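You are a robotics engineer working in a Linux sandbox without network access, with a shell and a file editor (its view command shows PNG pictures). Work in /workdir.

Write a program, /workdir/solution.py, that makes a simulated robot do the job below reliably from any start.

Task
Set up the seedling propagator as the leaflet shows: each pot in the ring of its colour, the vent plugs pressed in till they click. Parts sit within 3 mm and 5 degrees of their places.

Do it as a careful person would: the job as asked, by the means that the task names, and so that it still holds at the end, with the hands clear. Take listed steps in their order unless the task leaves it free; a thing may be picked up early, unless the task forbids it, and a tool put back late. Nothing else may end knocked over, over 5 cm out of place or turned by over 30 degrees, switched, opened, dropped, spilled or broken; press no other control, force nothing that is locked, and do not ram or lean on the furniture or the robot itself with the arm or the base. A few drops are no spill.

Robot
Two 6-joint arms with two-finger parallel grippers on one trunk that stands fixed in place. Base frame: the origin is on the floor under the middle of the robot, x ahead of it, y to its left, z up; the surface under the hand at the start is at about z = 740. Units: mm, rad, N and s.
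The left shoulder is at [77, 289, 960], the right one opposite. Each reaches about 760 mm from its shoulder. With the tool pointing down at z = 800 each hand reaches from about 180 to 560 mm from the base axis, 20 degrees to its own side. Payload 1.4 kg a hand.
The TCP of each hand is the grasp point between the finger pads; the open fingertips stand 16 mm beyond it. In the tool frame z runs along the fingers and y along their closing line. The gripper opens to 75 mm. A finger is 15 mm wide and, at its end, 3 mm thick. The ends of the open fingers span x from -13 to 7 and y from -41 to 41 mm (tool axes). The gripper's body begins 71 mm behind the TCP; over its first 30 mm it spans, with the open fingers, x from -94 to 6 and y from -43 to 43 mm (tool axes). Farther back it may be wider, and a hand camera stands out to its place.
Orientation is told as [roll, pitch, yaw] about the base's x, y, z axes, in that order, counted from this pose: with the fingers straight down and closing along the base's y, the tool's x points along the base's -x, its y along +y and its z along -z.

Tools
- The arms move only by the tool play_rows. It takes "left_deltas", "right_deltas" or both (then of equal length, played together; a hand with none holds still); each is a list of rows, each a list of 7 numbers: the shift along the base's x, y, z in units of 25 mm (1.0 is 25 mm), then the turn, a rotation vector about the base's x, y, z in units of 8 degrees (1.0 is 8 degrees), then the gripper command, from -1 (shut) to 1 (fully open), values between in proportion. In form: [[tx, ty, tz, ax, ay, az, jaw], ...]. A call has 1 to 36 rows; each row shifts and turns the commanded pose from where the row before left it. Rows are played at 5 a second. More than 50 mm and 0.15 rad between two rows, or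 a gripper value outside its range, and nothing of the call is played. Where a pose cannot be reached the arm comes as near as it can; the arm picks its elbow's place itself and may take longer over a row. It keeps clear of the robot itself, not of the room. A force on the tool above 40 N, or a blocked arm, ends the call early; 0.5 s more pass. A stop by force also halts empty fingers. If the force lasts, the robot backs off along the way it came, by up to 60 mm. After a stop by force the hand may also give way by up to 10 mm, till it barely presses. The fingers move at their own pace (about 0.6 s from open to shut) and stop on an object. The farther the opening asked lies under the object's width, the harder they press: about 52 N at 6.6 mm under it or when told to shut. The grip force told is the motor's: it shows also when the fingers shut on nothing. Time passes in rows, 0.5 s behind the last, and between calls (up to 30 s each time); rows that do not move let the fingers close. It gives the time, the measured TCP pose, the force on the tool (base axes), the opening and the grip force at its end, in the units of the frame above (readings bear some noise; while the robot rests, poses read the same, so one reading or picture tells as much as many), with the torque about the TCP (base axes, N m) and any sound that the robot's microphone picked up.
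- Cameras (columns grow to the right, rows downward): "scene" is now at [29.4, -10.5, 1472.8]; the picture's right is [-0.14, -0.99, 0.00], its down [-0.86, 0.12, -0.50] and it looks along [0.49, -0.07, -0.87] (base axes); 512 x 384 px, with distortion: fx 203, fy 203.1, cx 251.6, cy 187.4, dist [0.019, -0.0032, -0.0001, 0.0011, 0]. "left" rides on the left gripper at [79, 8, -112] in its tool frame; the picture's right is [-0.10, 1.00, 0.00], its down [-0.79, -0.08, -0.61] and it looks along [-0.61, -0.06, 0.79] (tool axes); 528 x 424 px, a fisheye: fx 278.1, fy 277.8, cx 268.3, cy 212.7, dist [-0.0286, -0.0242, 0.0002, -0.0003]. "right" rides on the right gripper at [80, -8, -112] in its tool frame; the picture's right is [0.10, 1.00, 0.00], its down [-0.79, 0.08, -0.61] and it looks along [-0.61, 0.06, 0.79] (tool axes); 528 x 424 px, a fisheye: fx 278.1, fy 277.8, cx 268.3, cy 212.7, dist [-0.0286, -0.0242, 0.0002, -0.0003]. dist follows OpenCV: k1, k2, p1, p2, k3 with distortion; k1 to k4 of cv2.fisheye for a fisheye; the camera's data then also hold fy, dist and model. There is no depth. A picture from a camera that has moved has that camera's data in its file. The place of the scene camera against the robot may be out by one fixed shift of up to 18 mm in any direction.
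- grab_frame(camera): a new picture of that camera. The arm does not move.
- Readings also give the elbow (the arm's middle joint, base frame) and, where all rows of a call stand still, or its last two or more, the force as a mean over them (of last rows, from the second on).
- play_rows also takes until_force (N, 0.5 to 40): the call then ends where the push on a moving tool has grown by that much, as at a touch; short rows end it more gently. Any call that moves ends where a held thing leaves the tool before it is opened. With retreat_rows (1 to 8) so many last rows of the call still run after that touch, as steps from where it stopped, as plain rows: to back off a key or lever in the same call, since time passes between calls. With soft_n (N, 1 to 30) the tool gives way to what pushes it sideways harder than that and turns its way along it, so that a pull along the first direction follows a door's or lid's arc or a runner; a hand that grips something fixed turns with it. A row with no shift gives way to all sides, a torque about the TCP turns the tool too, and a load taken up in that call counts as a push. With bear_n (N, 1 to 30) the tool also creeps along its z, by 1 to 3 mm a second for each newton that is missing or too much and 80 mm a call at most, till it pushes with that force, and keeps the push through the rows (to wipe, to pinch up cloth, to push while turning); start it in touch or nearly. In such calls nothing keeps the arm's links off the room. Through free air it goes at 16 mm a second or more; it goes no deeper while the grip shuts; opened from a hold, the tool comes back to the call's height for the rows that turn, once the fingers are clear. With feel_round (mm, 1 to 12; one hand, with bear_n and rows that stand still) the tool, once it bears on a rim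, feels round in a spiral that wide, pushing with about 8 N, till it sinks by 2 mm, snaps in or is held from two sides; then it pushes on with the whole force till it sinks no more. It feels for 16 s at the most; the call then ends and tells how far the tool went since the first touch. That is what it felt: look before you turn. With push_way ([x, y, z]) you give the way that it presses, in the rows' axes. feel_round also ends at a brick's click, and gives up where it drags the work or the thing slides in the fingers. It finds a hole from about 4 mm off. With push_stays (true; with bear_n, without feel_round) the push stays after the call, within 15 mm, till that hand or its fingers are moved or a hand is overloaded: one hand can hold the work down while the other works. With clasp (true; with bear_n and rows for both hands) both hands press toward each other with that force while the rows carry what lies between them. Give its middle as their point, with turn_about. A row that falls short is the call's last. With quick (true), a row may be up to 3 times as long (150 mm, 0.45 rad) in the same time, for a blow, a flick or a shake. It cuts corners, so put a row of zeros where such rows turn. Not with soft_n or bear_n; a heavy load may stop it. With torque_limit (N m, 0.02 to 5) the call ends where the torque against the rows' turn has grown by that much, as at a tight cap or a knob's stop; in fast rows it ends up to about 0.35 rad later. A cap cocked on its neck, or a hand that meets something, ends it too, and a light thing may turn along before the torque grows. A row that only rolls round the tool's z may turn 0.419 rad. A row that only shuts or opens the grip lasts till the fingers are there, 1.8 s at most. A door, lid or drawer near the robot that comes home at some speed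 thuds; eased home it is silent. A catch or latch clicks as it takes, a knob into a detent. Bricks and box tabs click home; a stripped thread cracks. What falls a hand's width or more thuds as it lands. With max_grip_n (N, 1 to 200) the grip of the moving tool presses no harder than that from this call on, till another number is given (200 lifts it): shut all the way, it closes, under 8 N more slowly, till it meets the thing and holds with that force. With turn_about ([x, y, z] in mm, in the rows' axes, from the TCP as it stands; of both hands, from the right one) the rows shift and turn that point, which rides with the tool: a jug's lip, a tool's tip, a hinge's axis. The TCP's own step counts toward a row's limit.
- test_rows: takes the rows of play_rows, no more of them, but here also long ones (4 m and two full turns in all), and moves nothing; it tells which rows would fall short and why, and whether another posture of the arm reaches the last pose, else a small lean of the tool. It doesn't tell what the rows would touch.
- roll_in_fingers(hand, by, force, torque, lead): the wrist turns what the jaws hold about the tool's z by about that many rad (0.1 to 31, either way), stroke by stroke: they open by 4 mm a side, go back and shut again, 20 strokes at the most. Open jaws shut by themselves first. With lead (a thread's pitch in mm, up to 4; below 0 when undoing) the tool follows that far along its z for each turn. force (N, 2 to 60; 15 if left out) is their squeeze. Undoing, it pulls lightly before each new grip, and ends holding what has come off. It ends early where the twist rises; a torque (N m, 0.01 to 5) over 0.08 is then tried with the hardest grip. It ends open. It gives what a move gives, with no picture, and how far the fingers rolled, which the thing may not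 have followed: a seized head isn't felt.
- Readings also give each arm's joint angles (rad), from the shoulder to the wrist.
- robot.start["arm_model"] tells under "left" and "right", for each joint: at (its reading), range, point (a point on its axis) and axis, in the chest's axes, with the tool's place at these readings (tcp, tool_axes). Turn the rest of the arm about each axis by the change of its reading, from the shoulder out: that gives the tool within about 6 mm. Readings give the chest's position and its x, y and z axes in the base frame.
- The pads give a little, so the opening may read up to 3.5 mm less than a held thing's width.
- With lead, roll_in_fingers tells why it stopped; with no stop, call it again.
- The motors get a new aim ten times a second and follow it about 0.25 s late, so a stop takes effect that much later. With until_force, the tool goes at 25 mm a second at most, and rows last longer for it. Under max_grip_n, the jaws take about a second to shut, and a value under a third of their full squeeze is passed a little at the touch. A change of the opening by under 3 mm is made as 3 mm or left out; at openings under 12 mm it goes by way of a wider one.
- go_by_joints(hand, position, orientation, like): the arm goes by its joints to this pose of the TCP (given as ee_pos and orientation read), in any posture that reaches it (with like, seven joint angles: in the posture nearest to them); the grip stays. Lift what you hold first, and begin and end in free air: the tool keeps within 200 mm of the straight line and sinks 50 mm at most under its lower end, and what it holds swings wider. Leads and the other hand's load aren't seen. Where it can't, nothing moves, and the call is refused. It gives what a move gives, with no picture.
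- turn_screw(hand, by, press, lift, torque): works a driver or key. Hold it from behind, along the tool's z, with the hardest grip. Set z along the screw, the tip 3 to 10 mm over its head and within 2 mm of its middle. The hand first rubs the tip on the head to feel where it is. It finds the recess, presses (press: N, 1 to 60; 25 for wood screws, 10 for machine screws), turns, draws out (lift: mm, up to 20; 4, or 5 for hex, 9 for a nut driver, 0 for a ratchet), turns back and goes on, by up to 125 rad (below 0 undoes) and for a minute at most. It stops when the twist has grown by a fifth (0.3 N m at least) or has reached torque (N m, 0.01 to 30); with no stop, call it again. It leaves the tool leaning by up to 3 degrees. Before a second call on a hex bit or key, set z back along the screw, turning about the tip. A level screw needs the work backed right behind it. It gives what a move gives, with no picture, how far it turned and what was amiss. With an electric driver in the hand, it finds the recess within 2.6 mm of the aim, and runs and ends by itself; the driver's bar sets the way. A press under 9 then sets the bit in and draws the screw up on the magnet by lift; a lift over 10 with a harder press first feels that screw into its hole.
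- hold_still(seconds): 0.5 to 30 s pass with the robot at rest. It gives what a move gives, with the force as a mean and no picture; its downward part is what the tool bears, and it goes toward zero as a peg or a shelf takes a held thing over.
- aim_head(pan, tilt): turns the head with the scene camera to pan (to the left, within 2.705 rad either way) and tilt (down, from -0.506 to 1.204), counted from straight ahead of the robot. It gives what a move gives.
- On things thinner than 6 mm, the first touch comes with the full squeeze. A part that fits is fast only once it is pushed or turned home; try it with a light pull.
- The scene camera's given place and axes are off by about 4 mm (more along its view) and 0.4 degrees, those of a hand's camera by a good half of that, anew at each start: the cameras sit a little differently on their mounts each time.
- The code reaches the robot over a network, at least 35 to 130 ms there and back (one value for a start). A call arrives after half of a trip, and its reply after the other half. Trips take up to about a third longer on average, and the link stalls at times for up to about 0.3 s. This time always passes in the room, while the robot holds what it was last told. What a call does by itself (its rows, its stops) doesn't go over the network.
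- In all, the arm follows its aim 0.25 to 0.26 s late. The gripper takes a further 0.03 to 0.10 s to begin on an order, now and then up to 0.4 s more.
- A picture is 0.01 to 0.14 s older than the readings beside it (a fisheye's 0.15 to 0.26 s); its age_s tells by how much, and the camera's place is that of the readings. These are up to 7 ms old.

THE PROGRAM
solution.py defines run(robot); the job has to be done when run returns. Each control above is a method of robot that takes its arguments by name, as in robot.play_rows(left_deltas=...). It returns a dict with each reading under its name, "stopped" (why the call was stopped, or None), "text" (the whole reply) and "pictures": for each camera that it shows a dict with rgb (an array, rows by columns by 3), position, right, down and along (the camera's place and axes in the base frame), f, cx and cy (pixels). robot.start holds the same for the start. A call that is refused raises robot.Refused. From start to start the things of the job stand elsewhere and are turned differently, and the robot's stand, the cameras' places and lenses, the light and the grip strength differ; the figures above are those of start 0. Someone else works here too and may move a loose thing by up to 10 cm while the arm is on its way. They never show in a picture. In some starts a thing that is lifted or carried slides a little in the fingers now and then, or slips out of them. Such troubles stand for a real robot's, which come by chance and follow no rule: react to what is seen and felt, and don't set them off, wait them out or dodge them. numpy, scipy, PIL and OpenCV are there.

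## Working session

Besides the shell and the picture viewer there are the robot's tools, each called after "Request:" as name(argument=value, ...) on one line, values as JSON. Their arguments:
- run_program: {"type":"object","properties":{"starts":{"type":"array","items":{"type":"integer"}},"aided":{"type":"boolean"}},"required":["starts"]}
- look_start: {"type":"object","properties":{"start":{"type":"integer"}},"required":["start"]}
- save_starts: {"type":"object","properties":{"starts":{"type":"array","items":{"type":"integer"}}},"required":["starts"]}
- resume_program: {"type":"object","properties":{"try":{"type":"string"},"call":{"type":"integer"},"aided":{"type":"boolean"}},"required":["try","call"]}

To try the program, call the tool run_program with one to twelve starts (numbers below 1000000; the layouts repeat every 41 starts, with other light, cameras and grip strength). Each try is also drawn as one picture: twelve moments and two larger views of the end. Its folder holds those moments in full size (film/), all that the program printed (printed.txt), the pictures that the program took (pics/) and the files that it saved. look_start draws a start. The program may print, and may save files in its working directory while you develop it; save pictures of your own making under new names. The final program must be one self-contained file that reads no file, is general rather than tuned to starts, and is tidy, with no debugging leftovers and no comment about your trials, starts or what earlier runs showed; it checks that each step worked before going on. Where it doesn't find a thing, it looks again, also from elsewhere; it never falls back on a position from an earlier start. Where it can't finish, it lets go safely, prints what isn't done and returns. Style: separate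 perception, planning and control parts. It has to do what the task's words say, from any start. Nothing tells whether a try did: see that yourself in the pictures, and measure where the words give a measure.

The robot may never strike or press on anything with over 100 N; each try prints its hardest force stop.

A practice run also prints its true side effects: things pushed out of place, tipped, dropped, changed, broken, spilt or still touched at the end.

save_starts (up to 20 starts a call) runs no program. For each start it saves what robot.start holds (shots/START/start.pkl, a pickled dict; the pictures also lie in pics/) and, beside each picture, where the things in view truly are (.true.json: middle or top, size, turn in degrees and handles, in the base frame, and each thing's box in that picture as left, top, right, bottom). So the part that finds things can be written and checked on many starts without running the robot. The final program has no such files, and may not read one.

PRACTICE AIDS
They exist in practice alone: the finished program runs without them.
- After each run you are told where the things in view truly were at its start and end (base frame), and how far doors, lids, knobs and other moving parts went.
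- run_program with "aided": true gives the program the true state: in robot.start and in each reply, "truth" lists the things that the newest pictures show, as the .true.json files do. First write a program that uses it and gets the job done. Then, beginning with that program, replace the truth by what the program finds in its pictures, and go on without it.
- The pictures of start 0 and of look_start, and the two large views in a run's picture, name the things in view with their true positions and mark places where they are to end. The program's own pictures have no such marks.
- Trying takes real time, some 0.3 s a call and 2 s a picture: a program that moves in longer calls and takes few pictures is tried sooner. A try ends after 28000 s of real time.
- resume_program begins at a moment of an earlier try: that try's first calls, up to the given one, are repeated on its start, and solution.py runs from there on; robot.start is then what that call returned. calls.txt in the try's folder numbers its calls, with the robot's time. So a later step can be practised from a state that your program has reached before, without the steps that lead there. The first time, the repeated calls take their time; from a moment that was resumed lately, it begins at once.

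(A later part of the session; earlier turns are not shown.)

```bash
cd /workdir && cat src/a_geometry.py src/b_models.py
```

```text
"""Sets up the seedling propagator: rack, gauge tube, float, four pots, dome and two vent plugs.

The file has four parts: models (geometry of the parts and of the arms), perception (finding the parts and fitting
their outlines to the pictures), planning (grasps, free places and paths) and control (moves and the job's steps).
Units are mm and rad. A pose is a 4 x 4 matrix.
"""
import collections
import contextlib
import functools
import itertools

import cv2
import numpy as np
from scipy import ndimage
from scipy.spatial import ConvexHull
from scipy.spatial.transform import Rotation

TABLE = 740.0
DEG = np.pi / 180
UP = np.array([0.0, 0.0, 1.0])
FINGERS_DOWN = np.diag([-1.0, 1.0, -1.0])
PAD_MIDDLE, FINGER_WIDTH, WIDEST = np.array([1.0, 0.0, 8.0]), 15.0, 75

# The kit's measures that say where the parts go.
TRAY_FLOOR, LEDGE, RIM, PLATE, TUBE_FLOOR, ROOF, STUB = 4.0, 26.0, 34.0, 22.0, 4.0, 78.4, 6.0
RINGS = {"yellow": (56, 27), "white": (56, -27), "blue": (-56, 27), "orange": (-56, -27)}
VENTS = (55.2, -55.2)
LEAFLET_HALF, LEAFLET_HEIGHT, LEAFLET_LEAN = 210.0, 265.0, 27 * DEG
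# The front edge of the deck on which the arms stand.
DECK_FRONT, DECK_TOP = 161.0, 860.0

NEAR, FAR = 0.08, -0.08
COLOURS = ["green", "blue", "yellow", "orange", "coral", "red", "pale", "white", "light", "dark", "wood"]


# ======================================================================================================================
# Models
# ======================================================================================================================

def turn(vector):
    return cv2.Rodrigues(np.asarray(vector, float))[0]


def turn_vector(matrix):
    return Rotation.from_matrix(matrix).as_rotvec()


def turn_between(start, end):
    """The shortest turn, as a vector, that takes one unit vector to another."""
    axis = np.cross(start, end)
    return unit(axis) * np.arctan2(length(axis), start @ end)


def about_x(angle):
    return turn([angle, 0, 0])


def about_y(angle):
    return turn([0, angle, 0])


def about_z(angle):
    return turn([0, 0, angle])


def make_pose(position=(0, 0, 0), axes=None):
    pose = np.eye(4)
    pose[:3, 3] = position
    if axes is not None:
        pose[:3, :3] = axes
    return pose


def inverse(pose):
    return make_pose(-pose[:3, :3].T @ pose[:3, 3], pose[:3, :3].T)


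def carry(pose, points):
    """Points, given in a pose's frame, in its parent's frame. One point may be given with many poses."""
    return np.asarray(points, float) @ np.swapaxes(pose[..., :3, :3], -1, -2) + pose[..., :3, 3]


def shifted(pose, shift):
    return make_pose(pose[:3, 3] + shift, pose[:3, :3])


def nudged(pose, step):
    """The pose after a shift (step[:3]) and a turn about its own origin (step[3:]), both in its parent's axes."""
    return make_pose(pose[:3, 3] + step[:3], turn(step[3:]) @ pose[:3, :3])


def step_between(start, end):
    return np.r_[end[:3, 3] - start[:3, 3], turn_vector(end[:3, :3] @ start[:3, :3].T)]


def heading(pose):
    return np.arctan2(pose[1, 0], pose[0, 0])


def lean(pose):
    return np.arccos(np.clip(pose[2, 2], -1, 1))


def is_lying(pose):
    return abs(pose[2, 2]) < 0.75


def length(vector):
    return np.linalg.norm(vector, axis=-1)


def unit(vector):
    return vector / np.maximum(length(vector), 1e-9)[..., None]


def ramp(value, start, end):
    return np.clip((value - start) / (end - start), 0, 1)


def circle(radius, z, centre=(0, 0), count=40):
    angle = np.arange(count) * 2 * np.pi / count
    return np.c_[centre[0] + radius * np.cos(angle), centre[1] + radius * np.sin(angle), np.full(count, float(z))]


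def rectangle(half_x, half_y, z):
    return np.array([[half_x, half_y, z], [-half_x, half_y, z], [-half_x, -half_y, z], [half_x, -half_y, z]], float)


def along_line(corners, eye, spacing):
    """Points on a closed line at even steps of the angle of sight, with the line's direction at each."""
    sides = np.roll(corners, -1, 0) - corners
    sight = corners + sides / 2 - eye
    ends = np.r_[0, np.cumsum(length(np.cross(sides, unit(sight))) / length(sight) + 1e-9)]
    count = int(np.clip(ends[-1] / spacing, 8, 160))
    marks = (np.arange(count) + 0.5) * ends[-1] / count
    side = np.searchsorted(ends, marks) - 1
    part = (marks - ends[side]) / (ends[side + 1] - ends[side])
    return corners[side] + sides[side] * part[:, None], unit(sides[side])


class Solid:
    """A convex piece of a part. Its outline is looked for in pictures if it has a colour."""

    def __init__(self, vertices, colour=None, clear=False):
        self.vertices = np.asarray(vertices, float)
        self.colour, self.clear = colour, clear
        self.planes = np.unique(ConvexHull(self.vertices).equations.round(5), axis=0)
        self.centre = (self.vertices.min(0) + self.vertices.max(0)) / 2
        self.radius = length(self.vertices - self.centre).max()

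    def distance(self, points):
        """About the distance of points from the solid, below zero inside it."""
        return (points @ self.planes[:, :3].T + self.planes[:, 3]).max(-1)

    def blocks(self, eye, points, grown):
        """Which of the sight lines from the eye to the points pass through the solid, grown by a margin."""
        sight = points - eye
        near = length(np.cross(unit(sight), self.centre - eye)) < self.radius + 2 * abs(grown)
        if near.any():
            height = self.planes[:, :3] @ eye + self.planes[:, 3] - grown
            rate = sight[near] @ self.planes[:, :3].T
            crossing = -height / np.where(np.abs(rate) < 1e-9, 1e-9, rate)
            enter = np.where(rate <= -1e-9, crossing, 0).max(1)
            leave = np.where(rate > -1e-9, crossing, 1).min(1)
            near[near] = enter < leave
        return near

    def outline(self, eye):
        """The vertices on the solid's silhouette, in order."""
        along = unit(self.centre - eye)
        side = unit(np.cross(along, [0.31, 0.95, 0.04]))
        sight = self.vertices - eye
        flat = sight @ np.array([side, np.cross(along, side)]).T / np.maximum(sight @ along, 1)[:, None]
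        return self.vertices[cv2.convexHull(flat.astype(np.float32), returnPoints=False).ravel()]


def box(xs, ys, zs, colour=None, clear=False):
    return Solid(list(itertools.product(xs, ys, zs)), colour, clear)


def lathe(profile, colour=None, count=40):
    """A convex solid of revolution, from (radius, height) pairs."""
    return Solid(np.vstack([circle(radius, z, count=count) for radius, z in profile]), colour)


class Mark:
    """A closed level line on a part that shows as an edge, with a colour on its inner or its outer side.

    With facing above (or below) zero it is used just where its outward normal points toward (or away from) the eye by
    that much. Some marks are used just from within some distance, or within some range of the sight line's steepness.
    """

    def __init__(self, corners, colour, inside, facing=0.0, within=np.inf, steep=(0.04, 1)):
        self.corners, self.colour, self.inside = corners, colour, inside
        self.facing, self.within, self.steep = facing, within, steep

    def shows_from(self, eye):
        sight = eye - self.corners.mean(0)
        return self.steep[0] < unit(sight)[2] <= self.steep[1] and length(sight) < self.within


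class Grip:
    """A way to hold a part: where, along which line and how hard the fingers close, and how low their tips go."""

    def __init__(self, place, azimuth, width, low, top, squeeze=200, cost=0.0):
        self.place, self.azimuth, self.width, self.low, self.top = place, azimuth, width, low, top
        self.squeeze, self.cost, self.depth = squeeze, cost, top - low

    def opening(self, gap):
        return min(round(self.width + gap), WIDEST)

    def extra_gap(self, skew):
        """How much wider the part is for fingers that come askew."""
        return (self.width + FINGER_WIDTH * abs(np.sin(skew))) / np.cos(skew) - self.width

    def tool(self, tilt):
        """The tool's pose in the part's frame, leaning by the tilt about the closing line."""
        axes = about_z(self.azimuth - np.pi / 2) @ about_y(-tilt) @ FINGERS_DOWN
        height = self.low + 7 * (np.cos(tilt) + abs(np.sin(tilt)))
        return make_pose(np.r_[self.place, height] - axes @ PAD_MIDDLE, axes)


class Rest:
    """A way in which a part rests on the table: its pose in a level frame below its origin, and grips in that frame."""

    def __init__(self, vertices, leaning, grips):
        vertices = vertices @ about_y(leaning).T
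        self.pose, self.grips = make_pose(-vertices[:, 2].min() * UP, about_y(leaning)), grips
        self.bounds = np.c_[vertices.min(0), vertices.max(0)][:2]
        self.lies, self.is_upturned = is_lying(self.pose), leaning == np.pi

    def sole(self, margin):
        """Points all over the part's footprint, widened by a margin, in the part's frame."""
        xs, ys = (np.linspace(low, high, int((high - low) / 18) + 2) for low, high in self.bounds + [-margin, margin])
        return carry(inverse(self.pose), list(itertools.product(xs, ys, [0])))

    def below(self, pose):
        """The pose in which a part that is about in this attitude comes to rest."""
        way = pose[:2, 2] if self.lies else (pose @ inverse(self.pose))[:2, 0]
        return make_pose([*pose[:2, 3], TABLE], about_z(np.arctan2(way[1], way[0]))) @ self.pose


class Kind:
    """The shape of a part. Its frame has the origin in the middle of its foot, x along its length and z up."""

    def __init__(self, name, solids, marks=(), grips=(), is_round=False, bulk=None, veil=None, backdrops=(), snaps=False):
        self.name, self.solids, self.marks, self.is_round = name, solids, marks, is_round
        self.bulk, self.veil, self.backdrops, self.snaps = bulk or solids, veil, backdrops, snaps
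        self.vertices = np.vstack([solid.vertices for solid in solids])
        self.hull = box(*np.c_[self.vertices.min(0), self.vertices.max(0)])
        self.height, self.is_flat = self.vertices[:, 2].max(), bool(backdrops)
        self.rests = [Rest(self.vertices, 0, grips)]
        self.turns = np.array([make_pose(axes=about_z(a * DEG)) for a in range(0, 360, 15 if is_round else 180)])

    def may_lie(self, leaning, waist):
        """Adds that the part may lie on its side, where it is gripped across at some height of its own."""
        rest, upright = Rest(self.vertices, leaning * DEG, []), self.rests[0].grips[0]
        x, y, z = carry(rest.pose, waist * UP)
        rest.grips = [Grip((x, y), side * np.pi / 2, upright.width, low, 2 * z, upright.squeeze, cost)
                      for side in (1, -1) for low, cost in ((max(z - 10, 1.8), 0), (0.8 * z, 2))]
        self.rests.append(rest)
        return self

    def may_stand_on_head(self, low, top):
        self.rests.append(Rest(self.vertices, np.pi, [Grip((0, 0), 0, self.rests[0].grips[0].width, low, top)]))
        return self

    def rest_at(self, pose):
        return min(self.rests, key=lambda rest: abs(lean(rest.pose) - lean(pose)))

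    def edges(self, eye, spacing):
        """The edge points that the part does not hide itself: places, directions, outward ways and colours."""
        found = []
        for solid in (solid for solid in self.solids if solid.colour):
            points, ways = along_line(solid.outline(eye), eye, spacing)
            outward = unit(np.cross(ways, points - eye))
            outward *= np.sign(((points - solid.centre) * outward).sum(1))[:, None]
            beside, keep = points + 0.8 * outward, np.ones(len(points), bool)
            for other in (other for other in self.solids if other is not solid):
                if other.colour == solid.colour:
                    keep &= ~other.blocks(eye, eye + 3 * (beside - eye), 0)
                elif not other.clear and not solid.clear:
                    keep &= ~other.blocks(eye, beside, 0)
            found.append((points[keep], ways[keep], outward[keep], np.full(keep.sum(), COLOURS.index(solid.colour))))
        for mark in (mark for mark in self.marks if mark.shows_from(eye)):
            points, ways = along_line(mark.corners, eye, spacing)
            outward = np.cross(ways, UP)
            keep = np.sign(mark.facing) * (unit(eye - points) * outward).sum(1) >= abs(mark.facing)
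            for other in (other for other in self.solids if not other.clear):
                keep &= ~other.blocks(eye, points + 3.5 * unit(eye - points), 0.3)
            outward = outward if mark.inside else -outward
            found.append((points[keep], ways[keep], outward[keep], np.full(keep.sum(), COLOURS.index(mark.colour))))
        return [np.concatenate(column) for column in zip(*found)]


def bevelled_box(half_x, half_y, low, high, bevel, colour, clear=False):
    sides = [rectangle(half_x - dx, half_y - bevel + dx, z) for z in (low + bevel, high - bevel) for dx in (0, bevel)]
    ends = [rectangle(half_x - bevel, half_y - bevel, z) for z in (low, high)]
    return Solid(np.vstack(sides + ends), colour, clear)


def make_tray():
    solids = [bevelled_box(101, 66, 0, RIM, 1.6, "green", clear=True), box((-100, 100), (-65, 65), (0, TRAY_FLOOR - 1))]
    grips = []
    for side in (1, -1):
        for inner_x, inner_y, top in ((97.8, 63, RIM - 0.3), (91, 55.8, LEDGE)):
            solids += [box((side * inner_x, side * 100), (-65, 65), (0, top)),
                       box((-100, 100), (side * inner_y, side * 65), (0, top))]
        grips += [Grip((side * 96, 0), 0, 10, 12, RIM), Grip((0, side * 61), np.pi / 2, 10, 12, RIM)]
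    steps = [(97.8, 63, RIM, False), (97.8, 63, LEDGE, True), (91, 55.8, LEDGE, False), (91, 55.8, TRAY_FLOOR, True)]
    marks = [Mark(rectangle(x, y, z), "light", inside, FAR, 300) for x, y, z, inside in steps]
    marks += [Mark(rectangle(100.6, 65.6, RIM - 1.2), "light", True, NEAR, 200),
              Mark(rectangle(97.8, 63, RIM), "light", False, NEAR, 200)]
    return Kind("tray", solids, marks, grips, bulk=solids[1:])


def make_rack():
    """The rack is held by a tab or, where those are out of reach, by the edge of its plate beside a hole."""
    solids, grips = [box((-89.6, 89.6), (-54.55, 54.55), (PLATE - 1, PLATE), "pale")], []
    for side in (1, -1):
        solids += [box((-3.5, 3.5), (side * 26, side * 52), (PLATE, 44))]
        solids += [box((x - 4, x + 4), (side * 46, side * 53), (0, PLATE - 1)) for x in (-84, 84)]
        grips += [Grip((0, side * 39), 0, 7, 28, 44), Grip((0, side * 39), np.pi / 2, 26, 28, 44)]
    marks = [Mark(circle(11.75, PLATE), "light", False, NEAR)]
    for colour, (x, y) in RINGS.items():
        marks += [Mark(circle(24.5, PLATE + 0.2, (x, y)), colour, True),
                  Mark(circle(19.25, PLATE + 0.2, (x, y)), colour, False, NEAR)]
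        grips += [Grip((np.sign(x) * 81, y), 0, 16, 12, PLATE, cost=6),
                  Grip((x, np.sign(y) * 49), np.pi / 2, 10, 12, PLATE, cost=6)]
    disks = [(24.5, place, colour) for colour, place in RINGS.items()] + [(12.5, (0, 0), "dark")]
    disks = [Solid(np.vstack([circle(radius, z, place, 16) for z in (PLATE - 1, PLATE)]), colour)
             for radius, place, colour in disks]
    return Kind("rack", solids, marks, grips, backdrops=[solids[0], *disks])


def make_dome():
    shell = Solid(np.vstack([rectangle(95.1, 59.6, 0), rectangle(95.1, 59.6, 10.5), rectangle(87.4, 52.8, ROOF + 0.6)]),
                  "pale", clear=True)
    marks = [Mark(rectangle(95.1, 59.6, 10.5), "light", True, FAR), Mark(rectangle(93.8, 59.1, 10.5), "light", False, NEAR)]
    for x in VENTS:
        marks += [Mark(circle(14, ROOF, (x, 0)), "green", True), Mark(circle(9.55, ROOF, (x, 0)), "green", False)]
    return Kind("dome", [shell, bevelled_box(6.5, 23.55, ROOF - 0.6, 100, 1.2, "green")], marks,
                [Grip((0, 0), 0, 13, 84, 100), Grip((0, 0), np.pi / 2, 47, 84, 100)], veil=shell)


def make_pot(colour):
    shade = "pale" if colour == "white" else colour
    solids = [lathe([(15.4, 0), (19.1, 33.6)], shade), lathe([(21, 33.6), (21, 43.3)], shade),
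              lathe([(3, 43.3), (15, 56), (12, 68)], count=10)]
    inner, outer = circle(18.9, 43.3), circle(21, 43.3)
    marks = [Mark(inner, "light", False, 0.2, 290), Mark(inner, colour, False, within=260, steep=(0.92, 1))]
    if colour == "white":
        marks = [Mark(inner, colour, False, within=260), Mark(outer, colour, True, within=260)]
    return Kind(colour + " pot", solids, marks, [Grip((0, 0), 0, 42, 29, 45, 30)], True).may_lie(80.5, 38.5)


def make_tube():
    solids = [lathe([(9.6, 0), (10.88, 1.2), (10.88, 43.7), (10.55, 44)], "dark")]
    marks = [Mark(circle(7.3, 42.5), "light", False, FAR, steep=(0.04, 0.9)),
             Mark(circle(8.1, 43.8), "light", False, steep=(0.9, 1))]
    return Kind("tube", solids, marks, [Grip((0, 0), 0, 22, 30, 44)], True).may_lie(90, 34).may_stand_on_head(24, 44)


def make_float():
    solids = [lathe([(6.4, 0), (6.77, 0.6), (6.77, 30.1), (3.1, 31.1)], "coral"), lathe([(3.1, 31), (3.1, 50)], "coral"),
              lathe([(3.1, 49.5), (5.83, 51.8), (5.83, 65.3), (5.1, 66)], "coral")]
    return Kind("float", solids, [], [Grip((0, 0), 0, 12, 52, 66)], True).may_lie(90, 58)


def make_plug():
    solids = [lathe([(13.8, STUB - 0.3), (13.8, 18.5), (12.3, 20)], "red"), lathe([(9, 0), (9, STUB)], "red")]
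    marks = [Mark(circle(radius, 20), "dark", inside, 0, 210, (0.3, 1)) for radius, inside in ((9.6, True), (7.9, False))]
    plug = Kind("plug", solids, marks, [Grip((0, 0), 0, 28, 10, 20)], True, snaps=True)
    return plug.may_lie(90, 14).may_lie(50, 13).may_stand_on_head(3, 20)


def make_deck():
    return Kind("deck", [box((-100, DECK_FRONT), (-455, 455), (DECK_TOP - 20, DECK_TOP))])


class OpenFingers:
    """The outline of the open fingers, as the hand's own camera sees it."""
    name, solids, is_round, is_flat = "fingers", (), False, False
    OUTLINE = np.array([[-46.9, 1.95, -32.8], [-7.05, 0, 13.9], [7.9, 0, 14.1], [6.6, 3.04, 12], [6.1, 7.72, -12.1],
                        [7.3, 22.65, -51.3]])

    def __init__(self, opening):
        self.outlines = [(self.OUTLINE + [0, opening / 2, 0]) * [1, side, 1] for side in (1, -1)]

    def edges(self, eye, spacing):
        found = []
        for outline, k in itertools.product(self.outlines, (0, 3, 4)):
            points = np.linspace(outline[k], outline[k + 1], 32)[3:-3]
            ways = np.tile(unit(outline[k + 1] - outline[k]), (len(points), 1))
            outward = unit(np.cross(ways, points - eye))
            outward *= np.sign(outward[:, 1] * outline[0, 1])[:, None] * (1 if k else -1)
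            found.append((points, ways, outward, np.full(len(points), COLOURS.index("dark"))))
        return [np.concatenate(column) for column in zip(*found)]


# Level cuts through a finger: z, the ends in x, and the thickness.
FINGER_CUTS = np.array([[15, -7, 8, 3], [-12, -29, 7, 8], [-33, -50, 7, 16], [-55, -94, 7, 24], [-70, -94, 7, 24]])


@functools.lru_cache(maxsize=None)
def hand_kind(opening):
    """The fingers and the gripper's body in the tool's frame."""
    solids = [box((-94, 8), (-60, 60), (-101, -68))]
    for side, cuts in itertools.product((1, -1), (FINGER_CUTS[:2], FINGER_CUTS[1:3], FINGER_CUTS[2:])):
        solids.append(Solid([(x, side * (opening / 2 + y), z) for z, *xs, thick in cuts for x in xs for y in (0, thick)]))
    return Kind("hand", solids)


@functools.lru_cache(maxsize=None)
def hand_points(*openings):
    """Points on the fingers, and on the body, the wrist and the camera with some room around, in the tool's frame."""
    points = []
    for opening, z in itertools.product(openings, (15, 11, 6, 0, -8, -18, -30, -42)):
        back, front, thick = (np.interp(-z, -FINGER_CUTS[:, 0], FINGER_CUTS[:, k]) for k in (1, 2, 3))
        points += [(x, side * (opening / 2 + y), z) for x in np.linspace(back, front, 3) for y in (0, thick)
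                   for side in (1, -1)]
    points += [(x, y, z) for x, z in np.linspace([-97, -55], [12, -63], 5) for y in np.linspace(-60, 60, 6)]
    points += itertools.product([-100, 12], np.linspace(-60, 60, 6), [-105])
    points += itertools.product([5], [-30, 0, 30], [-140, -180, -220, -260])
    points += [(x, y, z) for x, y, _ in circle(90, 0, (-44, 0), 14)[3:12] for z in (-132, -200)]
    points += [(87 + x, y, z - 122) for x, z, _ in circle(25, 0, count=8) for y in (-28, 0, 28)]
    return np.array(points, float)


class Arm:
    """The kinematics of one arm."""
    LIMITS = np.array([[-2.583, 3.019], [-1.536, 2.059], [0.42, 3.054], [-1.536, 1.536], [0.035, 3.107], [-2.059, 2.059]])
    STIFFNESS = 1000 * np.array([80.0, 80, 80, 10, 10, 10])
    SHOULDER, UPPER, FORE, WRIST, TOOL = 20, 264, np.array([245, 0, 60]), 74, np.array([44, 0, 166.3])
    FLANGE = np.array([[0, 0, 1], [0, 1, 0], [-1, 0, 0]], float)

    def __init__(self, side):
        self.side, self.sign = side, 1 if side == "left" else -1
        self.base = np.array([60.0, 300 * self.sign, 960])

    def chain(self, joints):
        """The tool's pose, and the twist that each joint gives it (velocity at the origin, then the axis)."""
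        ways = np.array([[0, 0, -self.sign], [0, 1, 0], [0, 1, 0], [0, 1, 0], [0, 0, self.sign], [-self.sign, 0, 0]])
        links = [[self.SHOULDER, 0, 0], [0, 0, self.UPPER], self.FORE, [self.WRIST, 0, 0], [0, 0, 0],
                 self.FLANGE @ self.TOOL]
        point, axes, points, lines = self.base, np.eye(3), [], []
        for angle, way, link in zip(joints - np.array([0, 0, 1, 0, 1, 0]) * np.pi / 2, ways, links):
            points.append(point)
            lines.append(axes @ way)
            axes = axes @ turn(angle * way)
            point = point + axes @ link
        return make_pose(point, axes @ self.FLANGE), np.c_[np.cross(points, lines), lines].T

    def forward(self, joints):
        return self.chain(joints)[0]

    def jacobian(self, joints, point):
        """How a point that rides with the tool shifts, and how the tool turns, with each joint."""
        twists = self.chain(joints)[1]
        return np.vstack([twists[:3] + np.cross(twists[3:].T, point).T, twists[3:]])

    def inverse(self, poses):
        """The joints for one or many poses of the tool. Where a pose is out of reach, the elbow is past its limit."""
        axes = poses[..., :3, :3]
        x, y, z = np.moveaxis(poses[..., :3, 3] - axes @ self.TOOL - self.base, -1, 0)
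        yaw = np.arctan2(y, x)
        cos, sin, flange = np.cos(yaw)[..., None], np.sin(yaw)[..., None], axes @ self.FLANGE.T
        ahead, aside = cos * flange[..., 0, :] + sin * flange[..., 1, :], cos * flange[..., 1, :] - sin * flange[..., 0, :]
        pitch = np.arctan2(-flange[..., 2, 0], ahead[..., 0])
        out, up = np.hypot(x, y) - self.SHOULDER - self.WRIST * np.cos(pitch), z + self.WRIST * np.sin(pitch)
        fore = length(self.FORE)
        stretch = (out ** 2 + up ** 2 - self.UPPER ** 2 - fore ** 2) / (2 * self.UPPER * fore)
        bend = np.arccos(np.clip(stretch, -1, 0.989)) - np.clip(7 * (stretch - 0.989), 0, 2)
        shoulder = np.arctan2(out, up) - np.arctan2(fore * np.sin(bend), self.UPPER + fore * np.cos(bend))
        elbow = bend + np.arctan2(self.FORE[2], self.FORE[0])
        return np.stack([-self.sign * yaw, shoulder, elbow, pitch - shoulder - elbow + np.pi / 2,
                         np.pi / 2 + self.sign * np.arcsin(np.clip(aside[..., 0], -1, 1)),
                         -self.sign * np.arctan2(-aside[..., 2], aside[..., 1])], -1)

    def margin(self, joints):
        """How far the joints are from the nearest limit; the stretched arm counts as one."""
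        return np.minimum(joints - self.LIMITS[:, 0], self.LIMITS[:, 1] - joints).min(-1)

    def within(self, joints, elbow=0.46):
        """The joints with the hand drawn in till the elbow is bent this much, and kept off their limits."""
        joints = joints + np.maximum(elbow - joints[..., 2:3], 0) * np.array([0, -0.49, 1, -0.51, 0, 0])
        return np.clip(joints, self.LIMITS[:, 0] + 0.04, self.LIMITS[:, 1] - 0.04)
```

```bash
cd /workdir && sed -n 1,360p src/c_percep.py
```

```text
# ======================================================================================================================
# Perception
# ======================================================================================================================

WOOD_CHROMA = np.array([0.13, -0.17])
# For the first six COLOURS, seen from the wood's chroma: hue (degrees), its half width, least and full strength.
HUES = [(192, 27, 0.14, 0.36), (135, 25, 0.27, 0.45), (277, 20, 0.12, 0.35), (326, 24, 0.10, 0.30),
        (339, 17, 0.20, 0.50), (4, 15, 0.18, 0.45)]
# Through the dome only these colours show, as a faint tint.
VEILED = [COLOURS.index(colour) for colour in ("blue", "yellow", "orange", "coral")]
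TINTS = np.array([[np.cos(hue * DEG), np.sin(hue * DEG)] for hue, *_ in HUES]) / 0.14


def spread(level=0.0, upright=0.0, tilt=0.0, yaw=0.0):
    """Standard deviations of a pose: in x and y, in z, and (in degrees) about x and y and about z."""
    return np.array([level, level, upright, tilt * DEG, tilt * DEG, yaw * DEG])


# How a part may lie off in the fingers (in the tool's axes) when they have just closed, how it may slide there, and
# how it may turn there when it catches on something.
IN_HAND = np.array([0.8, 0.5, 0.8, 0.6 * DEG, 1.5 * DEG, 0.6 * DEG])
SLIDING = np.array([0.7, 0.1, 0.7, 0.2 * DEG, 1.2 * DEG, 0.2 * DEG])
TURNING = np.array([0, 0, 0, 0, 3 * DEG, 0])


class View:
    """A picture of a hand's fisheye camera, with one map for each colour that the parts have."""

    def __init__(self, picture, camera):
        self.rgb = picture["rgb"].astype(np.float32)
        self.size = np.array(self.rgb.shape[1::-1])
        self.focal = np.array([picture["f"], picture["fy"]])
        self.middle = np.array([picture["cx"], picture["cy"]])
        self.dist = np.r_[1, picture["dist"]]
        self.field = self.shows(np.indices(self.size).T)
        self.chroma, light = self._against_wood(camera)
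        self.maps = self._colour_maps(self.chroma, light)

    def pixels(self, local):
        """The pixels of points given in the camera's own frame."""
        radius = np.hypot(local[..., 0], local[..., 1]) + 1e-9
        angle = np.minimum(np.arctan2(radius, local[..., 2]), 1.4)
        bent = angle * np.polyval(self.dist[::-1], angle ** 2)
        return local[..., :2] * (bent / radius)[..., None] * self.focal + self.middle

    def shows(self, pixels):
        return ((pixels > 4) & (pixels < self.size - 5)).all(-1) & (length(pixels - self.middle) < 0.93 * self.focal[0])

    @staticmethod
    def sample(image, pixels):
        """An image's values at a two-dimensional array of pixels."""
        return cv2.remap(image, pixels.astype(np.float32), None, cv2.INTER_LINEAR, borderMode=cv2.BORDER_REPLICATE)

    def lookup(self, pixels, colours, veiled):
        """How much of its own colour each pixel has."""
        column, row = np.moveaxis(np.clip(np.rint(pixels), 0, self.size - 1).astype(int), -1, 0)
        values = self.maps[row, column, colours]
        if veiled.any():
            values = np.where(veiled, (self.chroma[row, column] * TINTS[colours * veiled]).sum(-1), values)
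        return values

    def _against_wood(self, camera):
        """Chroma and brightness, counted from those of the table's wood to be rid of the camera's colour cast."""
        logs = np.log(cv2.GaussianBlur(self.rgb, (0, 0), 0.7) + 12)
        chroma, light = logs[..., [0, 2]] - logs[..., 1:2], logs.mean(-1)
        table = np.moveaxis(np.mgrid[200:760:8, -560:480:8, TABLE:TABLE + 1], 0, -1)[:, :, 0]
        spots = self.pixels(carry(inverse(camera), table))
        tones, lights = (self.sample(image, spots)[self.shows(spots)] for image in (chroma, light))
        wood, level = WOOD_CHROMA, np.median(light)
        for reach in (0.15, 0.1, 0.07):
            alike = (length(tones - wood) < reach) & (lights > 4.1)
            if alike.sum() > 20:
                wood, level = np.median(tones[alike], 0), np.median(lights[alike])
        return chroma - wood.astype(np.float32), light - np.float32(level)

    @staticmethod
    def _colour_maps(away, light):
        hue, strength = np.arctan2(away[..., 1], away[..., 0]) / np.float32(DEG), length(away)
        maps = [ramp(strength, low, high) * ramp(np.abs((hue - middle + 180) % 360 - 180), width + 6, width - 6)
                for middle, width, low, high in HUES]
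        neutral = ramp(away @ np.float32([-0.6, 0.8]), 0.03, 0.15) * ramp(length(away + WOOD_CHROMA), 0.28, 0.16)
        pale = neutral * ramp(light, -0.75, -0.45)
        maps += [pale, 0.6 * pale + light, light / 0.6, -light / 0.6, ramp(strength, 0.15, 0.09)]
        return np.stack(maps, -1).astype(np.float32)


class HeadView(View):
    """A picture of the head's camera, which has an ordinary lens."""

    def pixels(self, local):
        flat = np.clip(local[..., :2] / np.maximum(local[..., 2:], 1), -1.7, 1.7)
        return flat * np.polyval(self.dist[2::-1], (flat ** 2).sum(-1))[..., None] * self.focal + self.middle

    def shows(self, pixels):
        return ((pixels > 1) & (pixels < self.size - 2)).all(-1)


def camera_pose(picture):
    axes = np.array([picture["right"], picture["down"], picture["along"]], float).T
    return make_pose(picture["position"], turn(turn_vector(axes)))


def find_leaflets(picture):
    """The poses of the leaflets' feet, from the paper's lower and side edges in a picture of the head's camera."""
    camera = camera_pose(picture)
    view = HeadView(picture, camera)
    paper = cv2.GaussianBlur(np.clip(view.maps[..., COLOURS.index("white")], 0, 1), (0, 0), 0.6)
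    probes = []
    for inset in (7, -12):
        edge = [(inset, y) for y in np.linspace(-195, 195, 14)]
        edge += [(up, side * (LEAFLET_HALF - inset)) for up in np.linspace(20, 140, 7) for side in (1, -1)]
        probes += [(up * np.sin(LEAFLET_LEAN), y, up * np.cos(LEAFLET_LEAN)) for up, y in edge]
    feet = np.moveaxis(np.mgrid[500:960:6, -700:900:8, TABLE:TABLE + 1], 0, -1).reshape(-1, 1, 3)
    yaws, scores = np.arange(-20, 21, 2) * DEG, []
    for yaw in yaws:
        values = view.sample(paper, view.pixels(carry(inverse(camera), feet + probes @ about_z(yaw).T)))
        inside, outside = np.split(values, 2, axis=1)
        scores.append((inside - outside).mean(1))
    best, found = np.max(scores, 0), []
    while best.max() > 0.42:
        k = np.argmax(best)
        found.append(make_pose(feet[k, 0], about_z(yaws[np.argmax(np.array(scores)[:, k])])))
        best[np.abs(feet[:, 0, 1] - feet[k, 0, 1]) < 2 * LEAFLET_HALF] = 0
    return found


class Frame:
    """A pose relative to a parent frame, or to the base if it has none."""

    def __init__(self, parent=None, pose=np.eye(4)):
        self.parent, self.pose = parent, pose

    @property
    def world(self):
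        return self.parent.world @ self.pose if self.parent else self.pose

    def lineage(self):
        return [self] + (self.parent.lineage() if self.parent else [])

    @property
    def root(self):
        return self.lineage()[-1]

    def move_by(self, step):
        self.pose = nudged(self.pose, step)

    def twists(self):
        """The twist in the base frame that each of the six numbers of a step gives."""
        axes = self.parent.world[:3, :3] if self.parent else np.eye(3)
        return np.block([[axes, np.cross(self.world[:3, 3], axes.T).T], [np.zeros((3, 3)), axes]])


class Thing(Frame):
    def __init__(self, kind, parent=None, pose=np.eye(4)):
        super().__init__(parent, pose)
        self.kind = kind

    @property
    def middle(self):
        return carry(self.world, self.kind.hull.centre)

    @property
    def rest(self):
        return self.kind.rest_at(self.world)

    def spread(self, level, upright=0.0, tilt=0.0, yaw=0.0):
        """Standard deviations for this thing's pose. How a round thing is turned does not matter while it stands."""
        return spread(level, upright, tilt, 0 if self.kind.is_round and not is_lying(self.world) else yaw)


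class Posture(Frame):
    """The tool's pose as the joints' readings give it, with offsets for the sag that the motors do not see."""

    def __init__(self, arm, parent):
        super().__init__(parent)
        self.arm, self.joints, self.offsets = arm, np.zeros(6), np.zeros(6)

    def read(self, joints):
        self.joints = joints
        self.pose, self._twists = self.arm.chain(joints + self.offsets)

    def move_by(self, step):
        self.offsets = self.offsets + step
        self.read(self.joints)

    def twists(self):
        return self._twists


class Belief:
    """The frames whose poses are estimated, with the covariance of their errors (a Kalman filter's state)."""

    def __init__(self):
        self.frames, self.covariance = [], np.zeros((0, 0))

    def slot(self, frame):
        return slice(6 * self.frames.index(frame), 6 * self.frames.index(frame) + 6)

    def reset(self, frame, deviations, keep=0.0):
        """Forgets the frame's error, or all but a part of it, and gives it these deviations anew."""
        if frame not in self.frames:
            self.frames.append(frame)
            self.covariance = np.pad(self.covariance, (0, 6))
        self.covariance[self.slot(frame)] *= keep
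        self.covariance[:, self.slot(frame)] *= keep
        self.loosen(frame, np.maximum(deviations, spread(0.02, 0.02, 0.005, 0.005)) * np.sqrt(1 - keep ** 2))

    def loosen(self, frame, deviations, pivot=None):
        """Adds doubt to a frame's pose; it turns about its origin or about a pivot, given in its parent's frame."""
        steps = np.diag(deviations)
        if pivot is not None:
            steps[:3] += np.cross(steps[3:].T, frame.pose[:3, 3] - pivot).T
        self.covariance[self.slot(frame), self.slot(frame)] += steps @ steps.T

    def slopes(self, frame, points, ways):
        """How points that ride on a frame shift along the given ways, for a step of each estimated frame."""
        wrenches, slopes = np.c_[ways, np.cross(points, ways)], np.zeros((len(points), len(self.covariance)))
        for link in (link for link in frame.lineage() if link in self.frames):
            slopes[:, self.slot(link)] = wrenches @ link.twists()
        return slopes

    def pin(self, frame, deviation):
        """Takes in that the frame's origin is where it is thought to be, within this deviation."""
        slopes = self.slopes(frame, np.tile(frame.world[:3, 3], (3, 1)), np.eye(3))
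        shared = slopes @ self.covariance
        self.covariance -= shared.T @ np.linalg.solve(shared @ slopes.T + deviation ** 2 * np.eye(3), shared)


class Track:
    """What one picture shows of one thing: how many edge points, which part of all, and how well they match."""

    def __init__(self, thing):
        self.thing, self.count, self.seen, self.match, self.fill = thing, 0, 0.0, 0.0, 0.0

    def choose_edges(self, view, camera, screens):
        """Picks the edge points that are neither hidden nor seen against their own colour; gives their number."""
        own, eye = self.thing.world, camera[:3, 3]
        edges = self.thing.kind.edges(carry(inverse(own), eye), 0.011)
        world = carry(own, edges[0])
        keep = view.shows(view.pixels(carry(inverse(camera), world)))
        veiled, mute = np.zeros((2, len(world)), bool)
        world += 2.5 * unit(eye - world)
        for other in screens:
            back = inverse(other.world)
            start, ends = carry(back, eye), carry(back, world)
            if other is not self.thing and keep.any() and other.kind.hull.blocks(start, ends, 2).any():
                for solid in (solid for solid in other.kind.solids if not solid.clear):
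                    keep &= ~solid.blocks(start, ends, 1.0)
                if other.kind.veil:
                    veiled |= other.kind.veil.blocks(start, ends, 0)
            for backdrop in other.kind.backdrops if self.thing.kind.is_round else ():
                mute |= (edges[3] == COLOURS.index(backdrop.colour)) & backdrop.blocks(start, 2 * ends - start, 0)
        self.seen = (keep & ~veiled).sum() / max(len(keep), 1)
        if self.thing.kind.is_flat:
            self.seen *= ramp(unit(eye - carry(own, PLATE * UP)) @ own[:3, 2], 0.15, 0.4)
        keep &= ~mute & (~veiled | np.isin(edges[3], VEILED))
        self.points, self.ways, self.outward, self.colours, self.veiled = (array[keep] for array in (*edges, veiled))
        self.count = int(keep.sum())
        return self.count

    @property
    def good(self):
        return self.count >= 10 and self.match >= 0.42

    @property
    def convincing(self):
        return self.match >= 0.6 and self.in_view > 0.5

    @property
    def absent(self):
        return self.in_view > 0.7 and self.match < 0.3

    @property
    def quality(self):
        return self.match * ramp(self.fill, 0.15, 0.6)

    @property
    def evidence(self):
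        return self.count * (self.match - 0.35)

    @property
    def balance(self):
        """The number of edge points that are borne out, less that of the others."""
        return self.count * (2 * self.match - 1)

    @property
    def in_view(self):
        return np.sqrt(ramp(self.count, 8, 24 if self.thing.kind.is_round else 150) * ramp(self.seen, 0.1, 0.8))


class Fit:
    """Updates a belief from one picture, by fitting the things' outlines to the edges in it."""

    def __init__(self, view, camera, belief, things, screens):
        self.view, self.camera, self.belief, self.screens = view, camera, belief, screens
        self.tracks = {thing: Track(thing) for thing in things}
        self.prior = np.linalg.inv(belief.covariance)
        self.normal, self.drift = self.prior, np.zeros(len(self.prior))

    def run(self):
        """Fits all things, then fits again without those that the picture does not bear out."""
        tracks = self._settle(list(self.tracks.values()), (6, 4, 3, 2), search=True)
        self._settle([track for track in tracks if track.good], (2, 1.5))
        self.belief.covariance = np.linalg.inv(self.normal)
        return self.tracks

    def _settle(self, tracks, reaches, search=False):
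        for k, reach in enumerate(reaches):
            if k % 2 == 0:
                tracks = [track for track in tracks if track.choose_edges(self.view, self.camera.world, self.screens) >= 10]
            for track in tracks:
                self._find_edges(track, reach, self._best_shift(track) if search and k == 0 else 0)
            for scale in (reach, reach / 2, reach / 3):
                self._improve(tracks, scale)
        return tracks

    def _draw(self, track):
        """The pixels of the edge points, and the normals there, which point away from the colour."""
        to_camera = inverse(self.camera.world) @ track.thing.world
        pixels, ahead, out = (self.view.pixels(carry(to_camera, track.points + 0.05 * way))
                              for way in (0, track.ways, track.outward))
        normals = unit(ahead - pixels)[:, ::-1] * [1, -1]
        track.normals = normals * np.where(((out - pixels) * normals).sum(1) < 0, -1, 1)[:, None]
        track.found = pixels
        return pixels, track.normals

    def _best_shift(self, track):
        """The shift in the picture, within the belief's doubt, at which the outline meets its colours best."""
        pixels, normals = self._draw(track)
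        slopes = self._misses(track)[1][::4]
        reach = min(3.5 * np.sqrt(((slopes @ self.belief.covariance) * slopes).sum(1).max()), 40)
        if reach < 3:
            return 0
        stride = max(1, len(pixels) // 90)
        pixels, normals, *colours = (array[::stride] for array in (pixels, normals, track.colours, track.veiled))
        shifts = 2.0 * np.array(list(itertools.product(range(-int(reach / 2), int(reach / 2) + 1), repeat=2)))
        spots = pixels + shifts[:, None]
        fall = self.view.lookup(spots - 2 * normals, *colours) - self.view.lookup(spots + 2 * normals, *colours)
        return shifts[np.argmax(np.clip(fall, -0.3, 0.6).mean(1) * (1 - 0.25 * (length(shifts) / reach) ** 2))]

    def _find_edges(self, track, reach, shift):
        """Searches across each edge point for the end of its colour, then for the steepest change beside that."""
        pixels, normals = self._draw(track)
        steps = np.arange(-reach - 3, reach + 3.1, 0.5)
        lines = [(pixels + shift + k * normals[:, ::-1] * [1, -1])[:, None] + steps[:, None] * normals[:, None]
                 for k in (-1, 0, 1)]
        colour = sum(self.view.lookup(line, track.colours[:, None], track.veiled[:, None]) for line in lines) / 3
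        rgb = sum(self.view.sample(self.view.rgb, line) for line in lines) / 3
        fall = -6.4 * ndimage.gaussian_filter1d(colour, 1.5, order=1, mode="nearest")
        rows = np.arange(len(pixels))
        best = np.argmax((fall * np.exp(-0.5 * (steps / reach) ** 2))[:, 6:-6], 1) + 6
        strength = ramp(fall[rows, best], 0.05, 0.3)
        contrast = unit(rgb[rows, best + 3] - rgb[rows, best - 3])
        steep = (ndimage.gaussian_filter1d(rgb, 1.2, axis=1, order=1, mode="nearest") * contrast[:, None]).sum(-1)
        for _ in range(3):
            best += np.argmax([steep[rows, best + k] for k in (-1, 0, 1)], 0) - 1
        before, peak, after = (steep[rows, best + k] for k in (-1, 0, 1))
        offset = steps[best] + 0.25 * np.clip((before - after) / np.minimum(before - 2 * peak + after, -1e-6), -1, 1)
```

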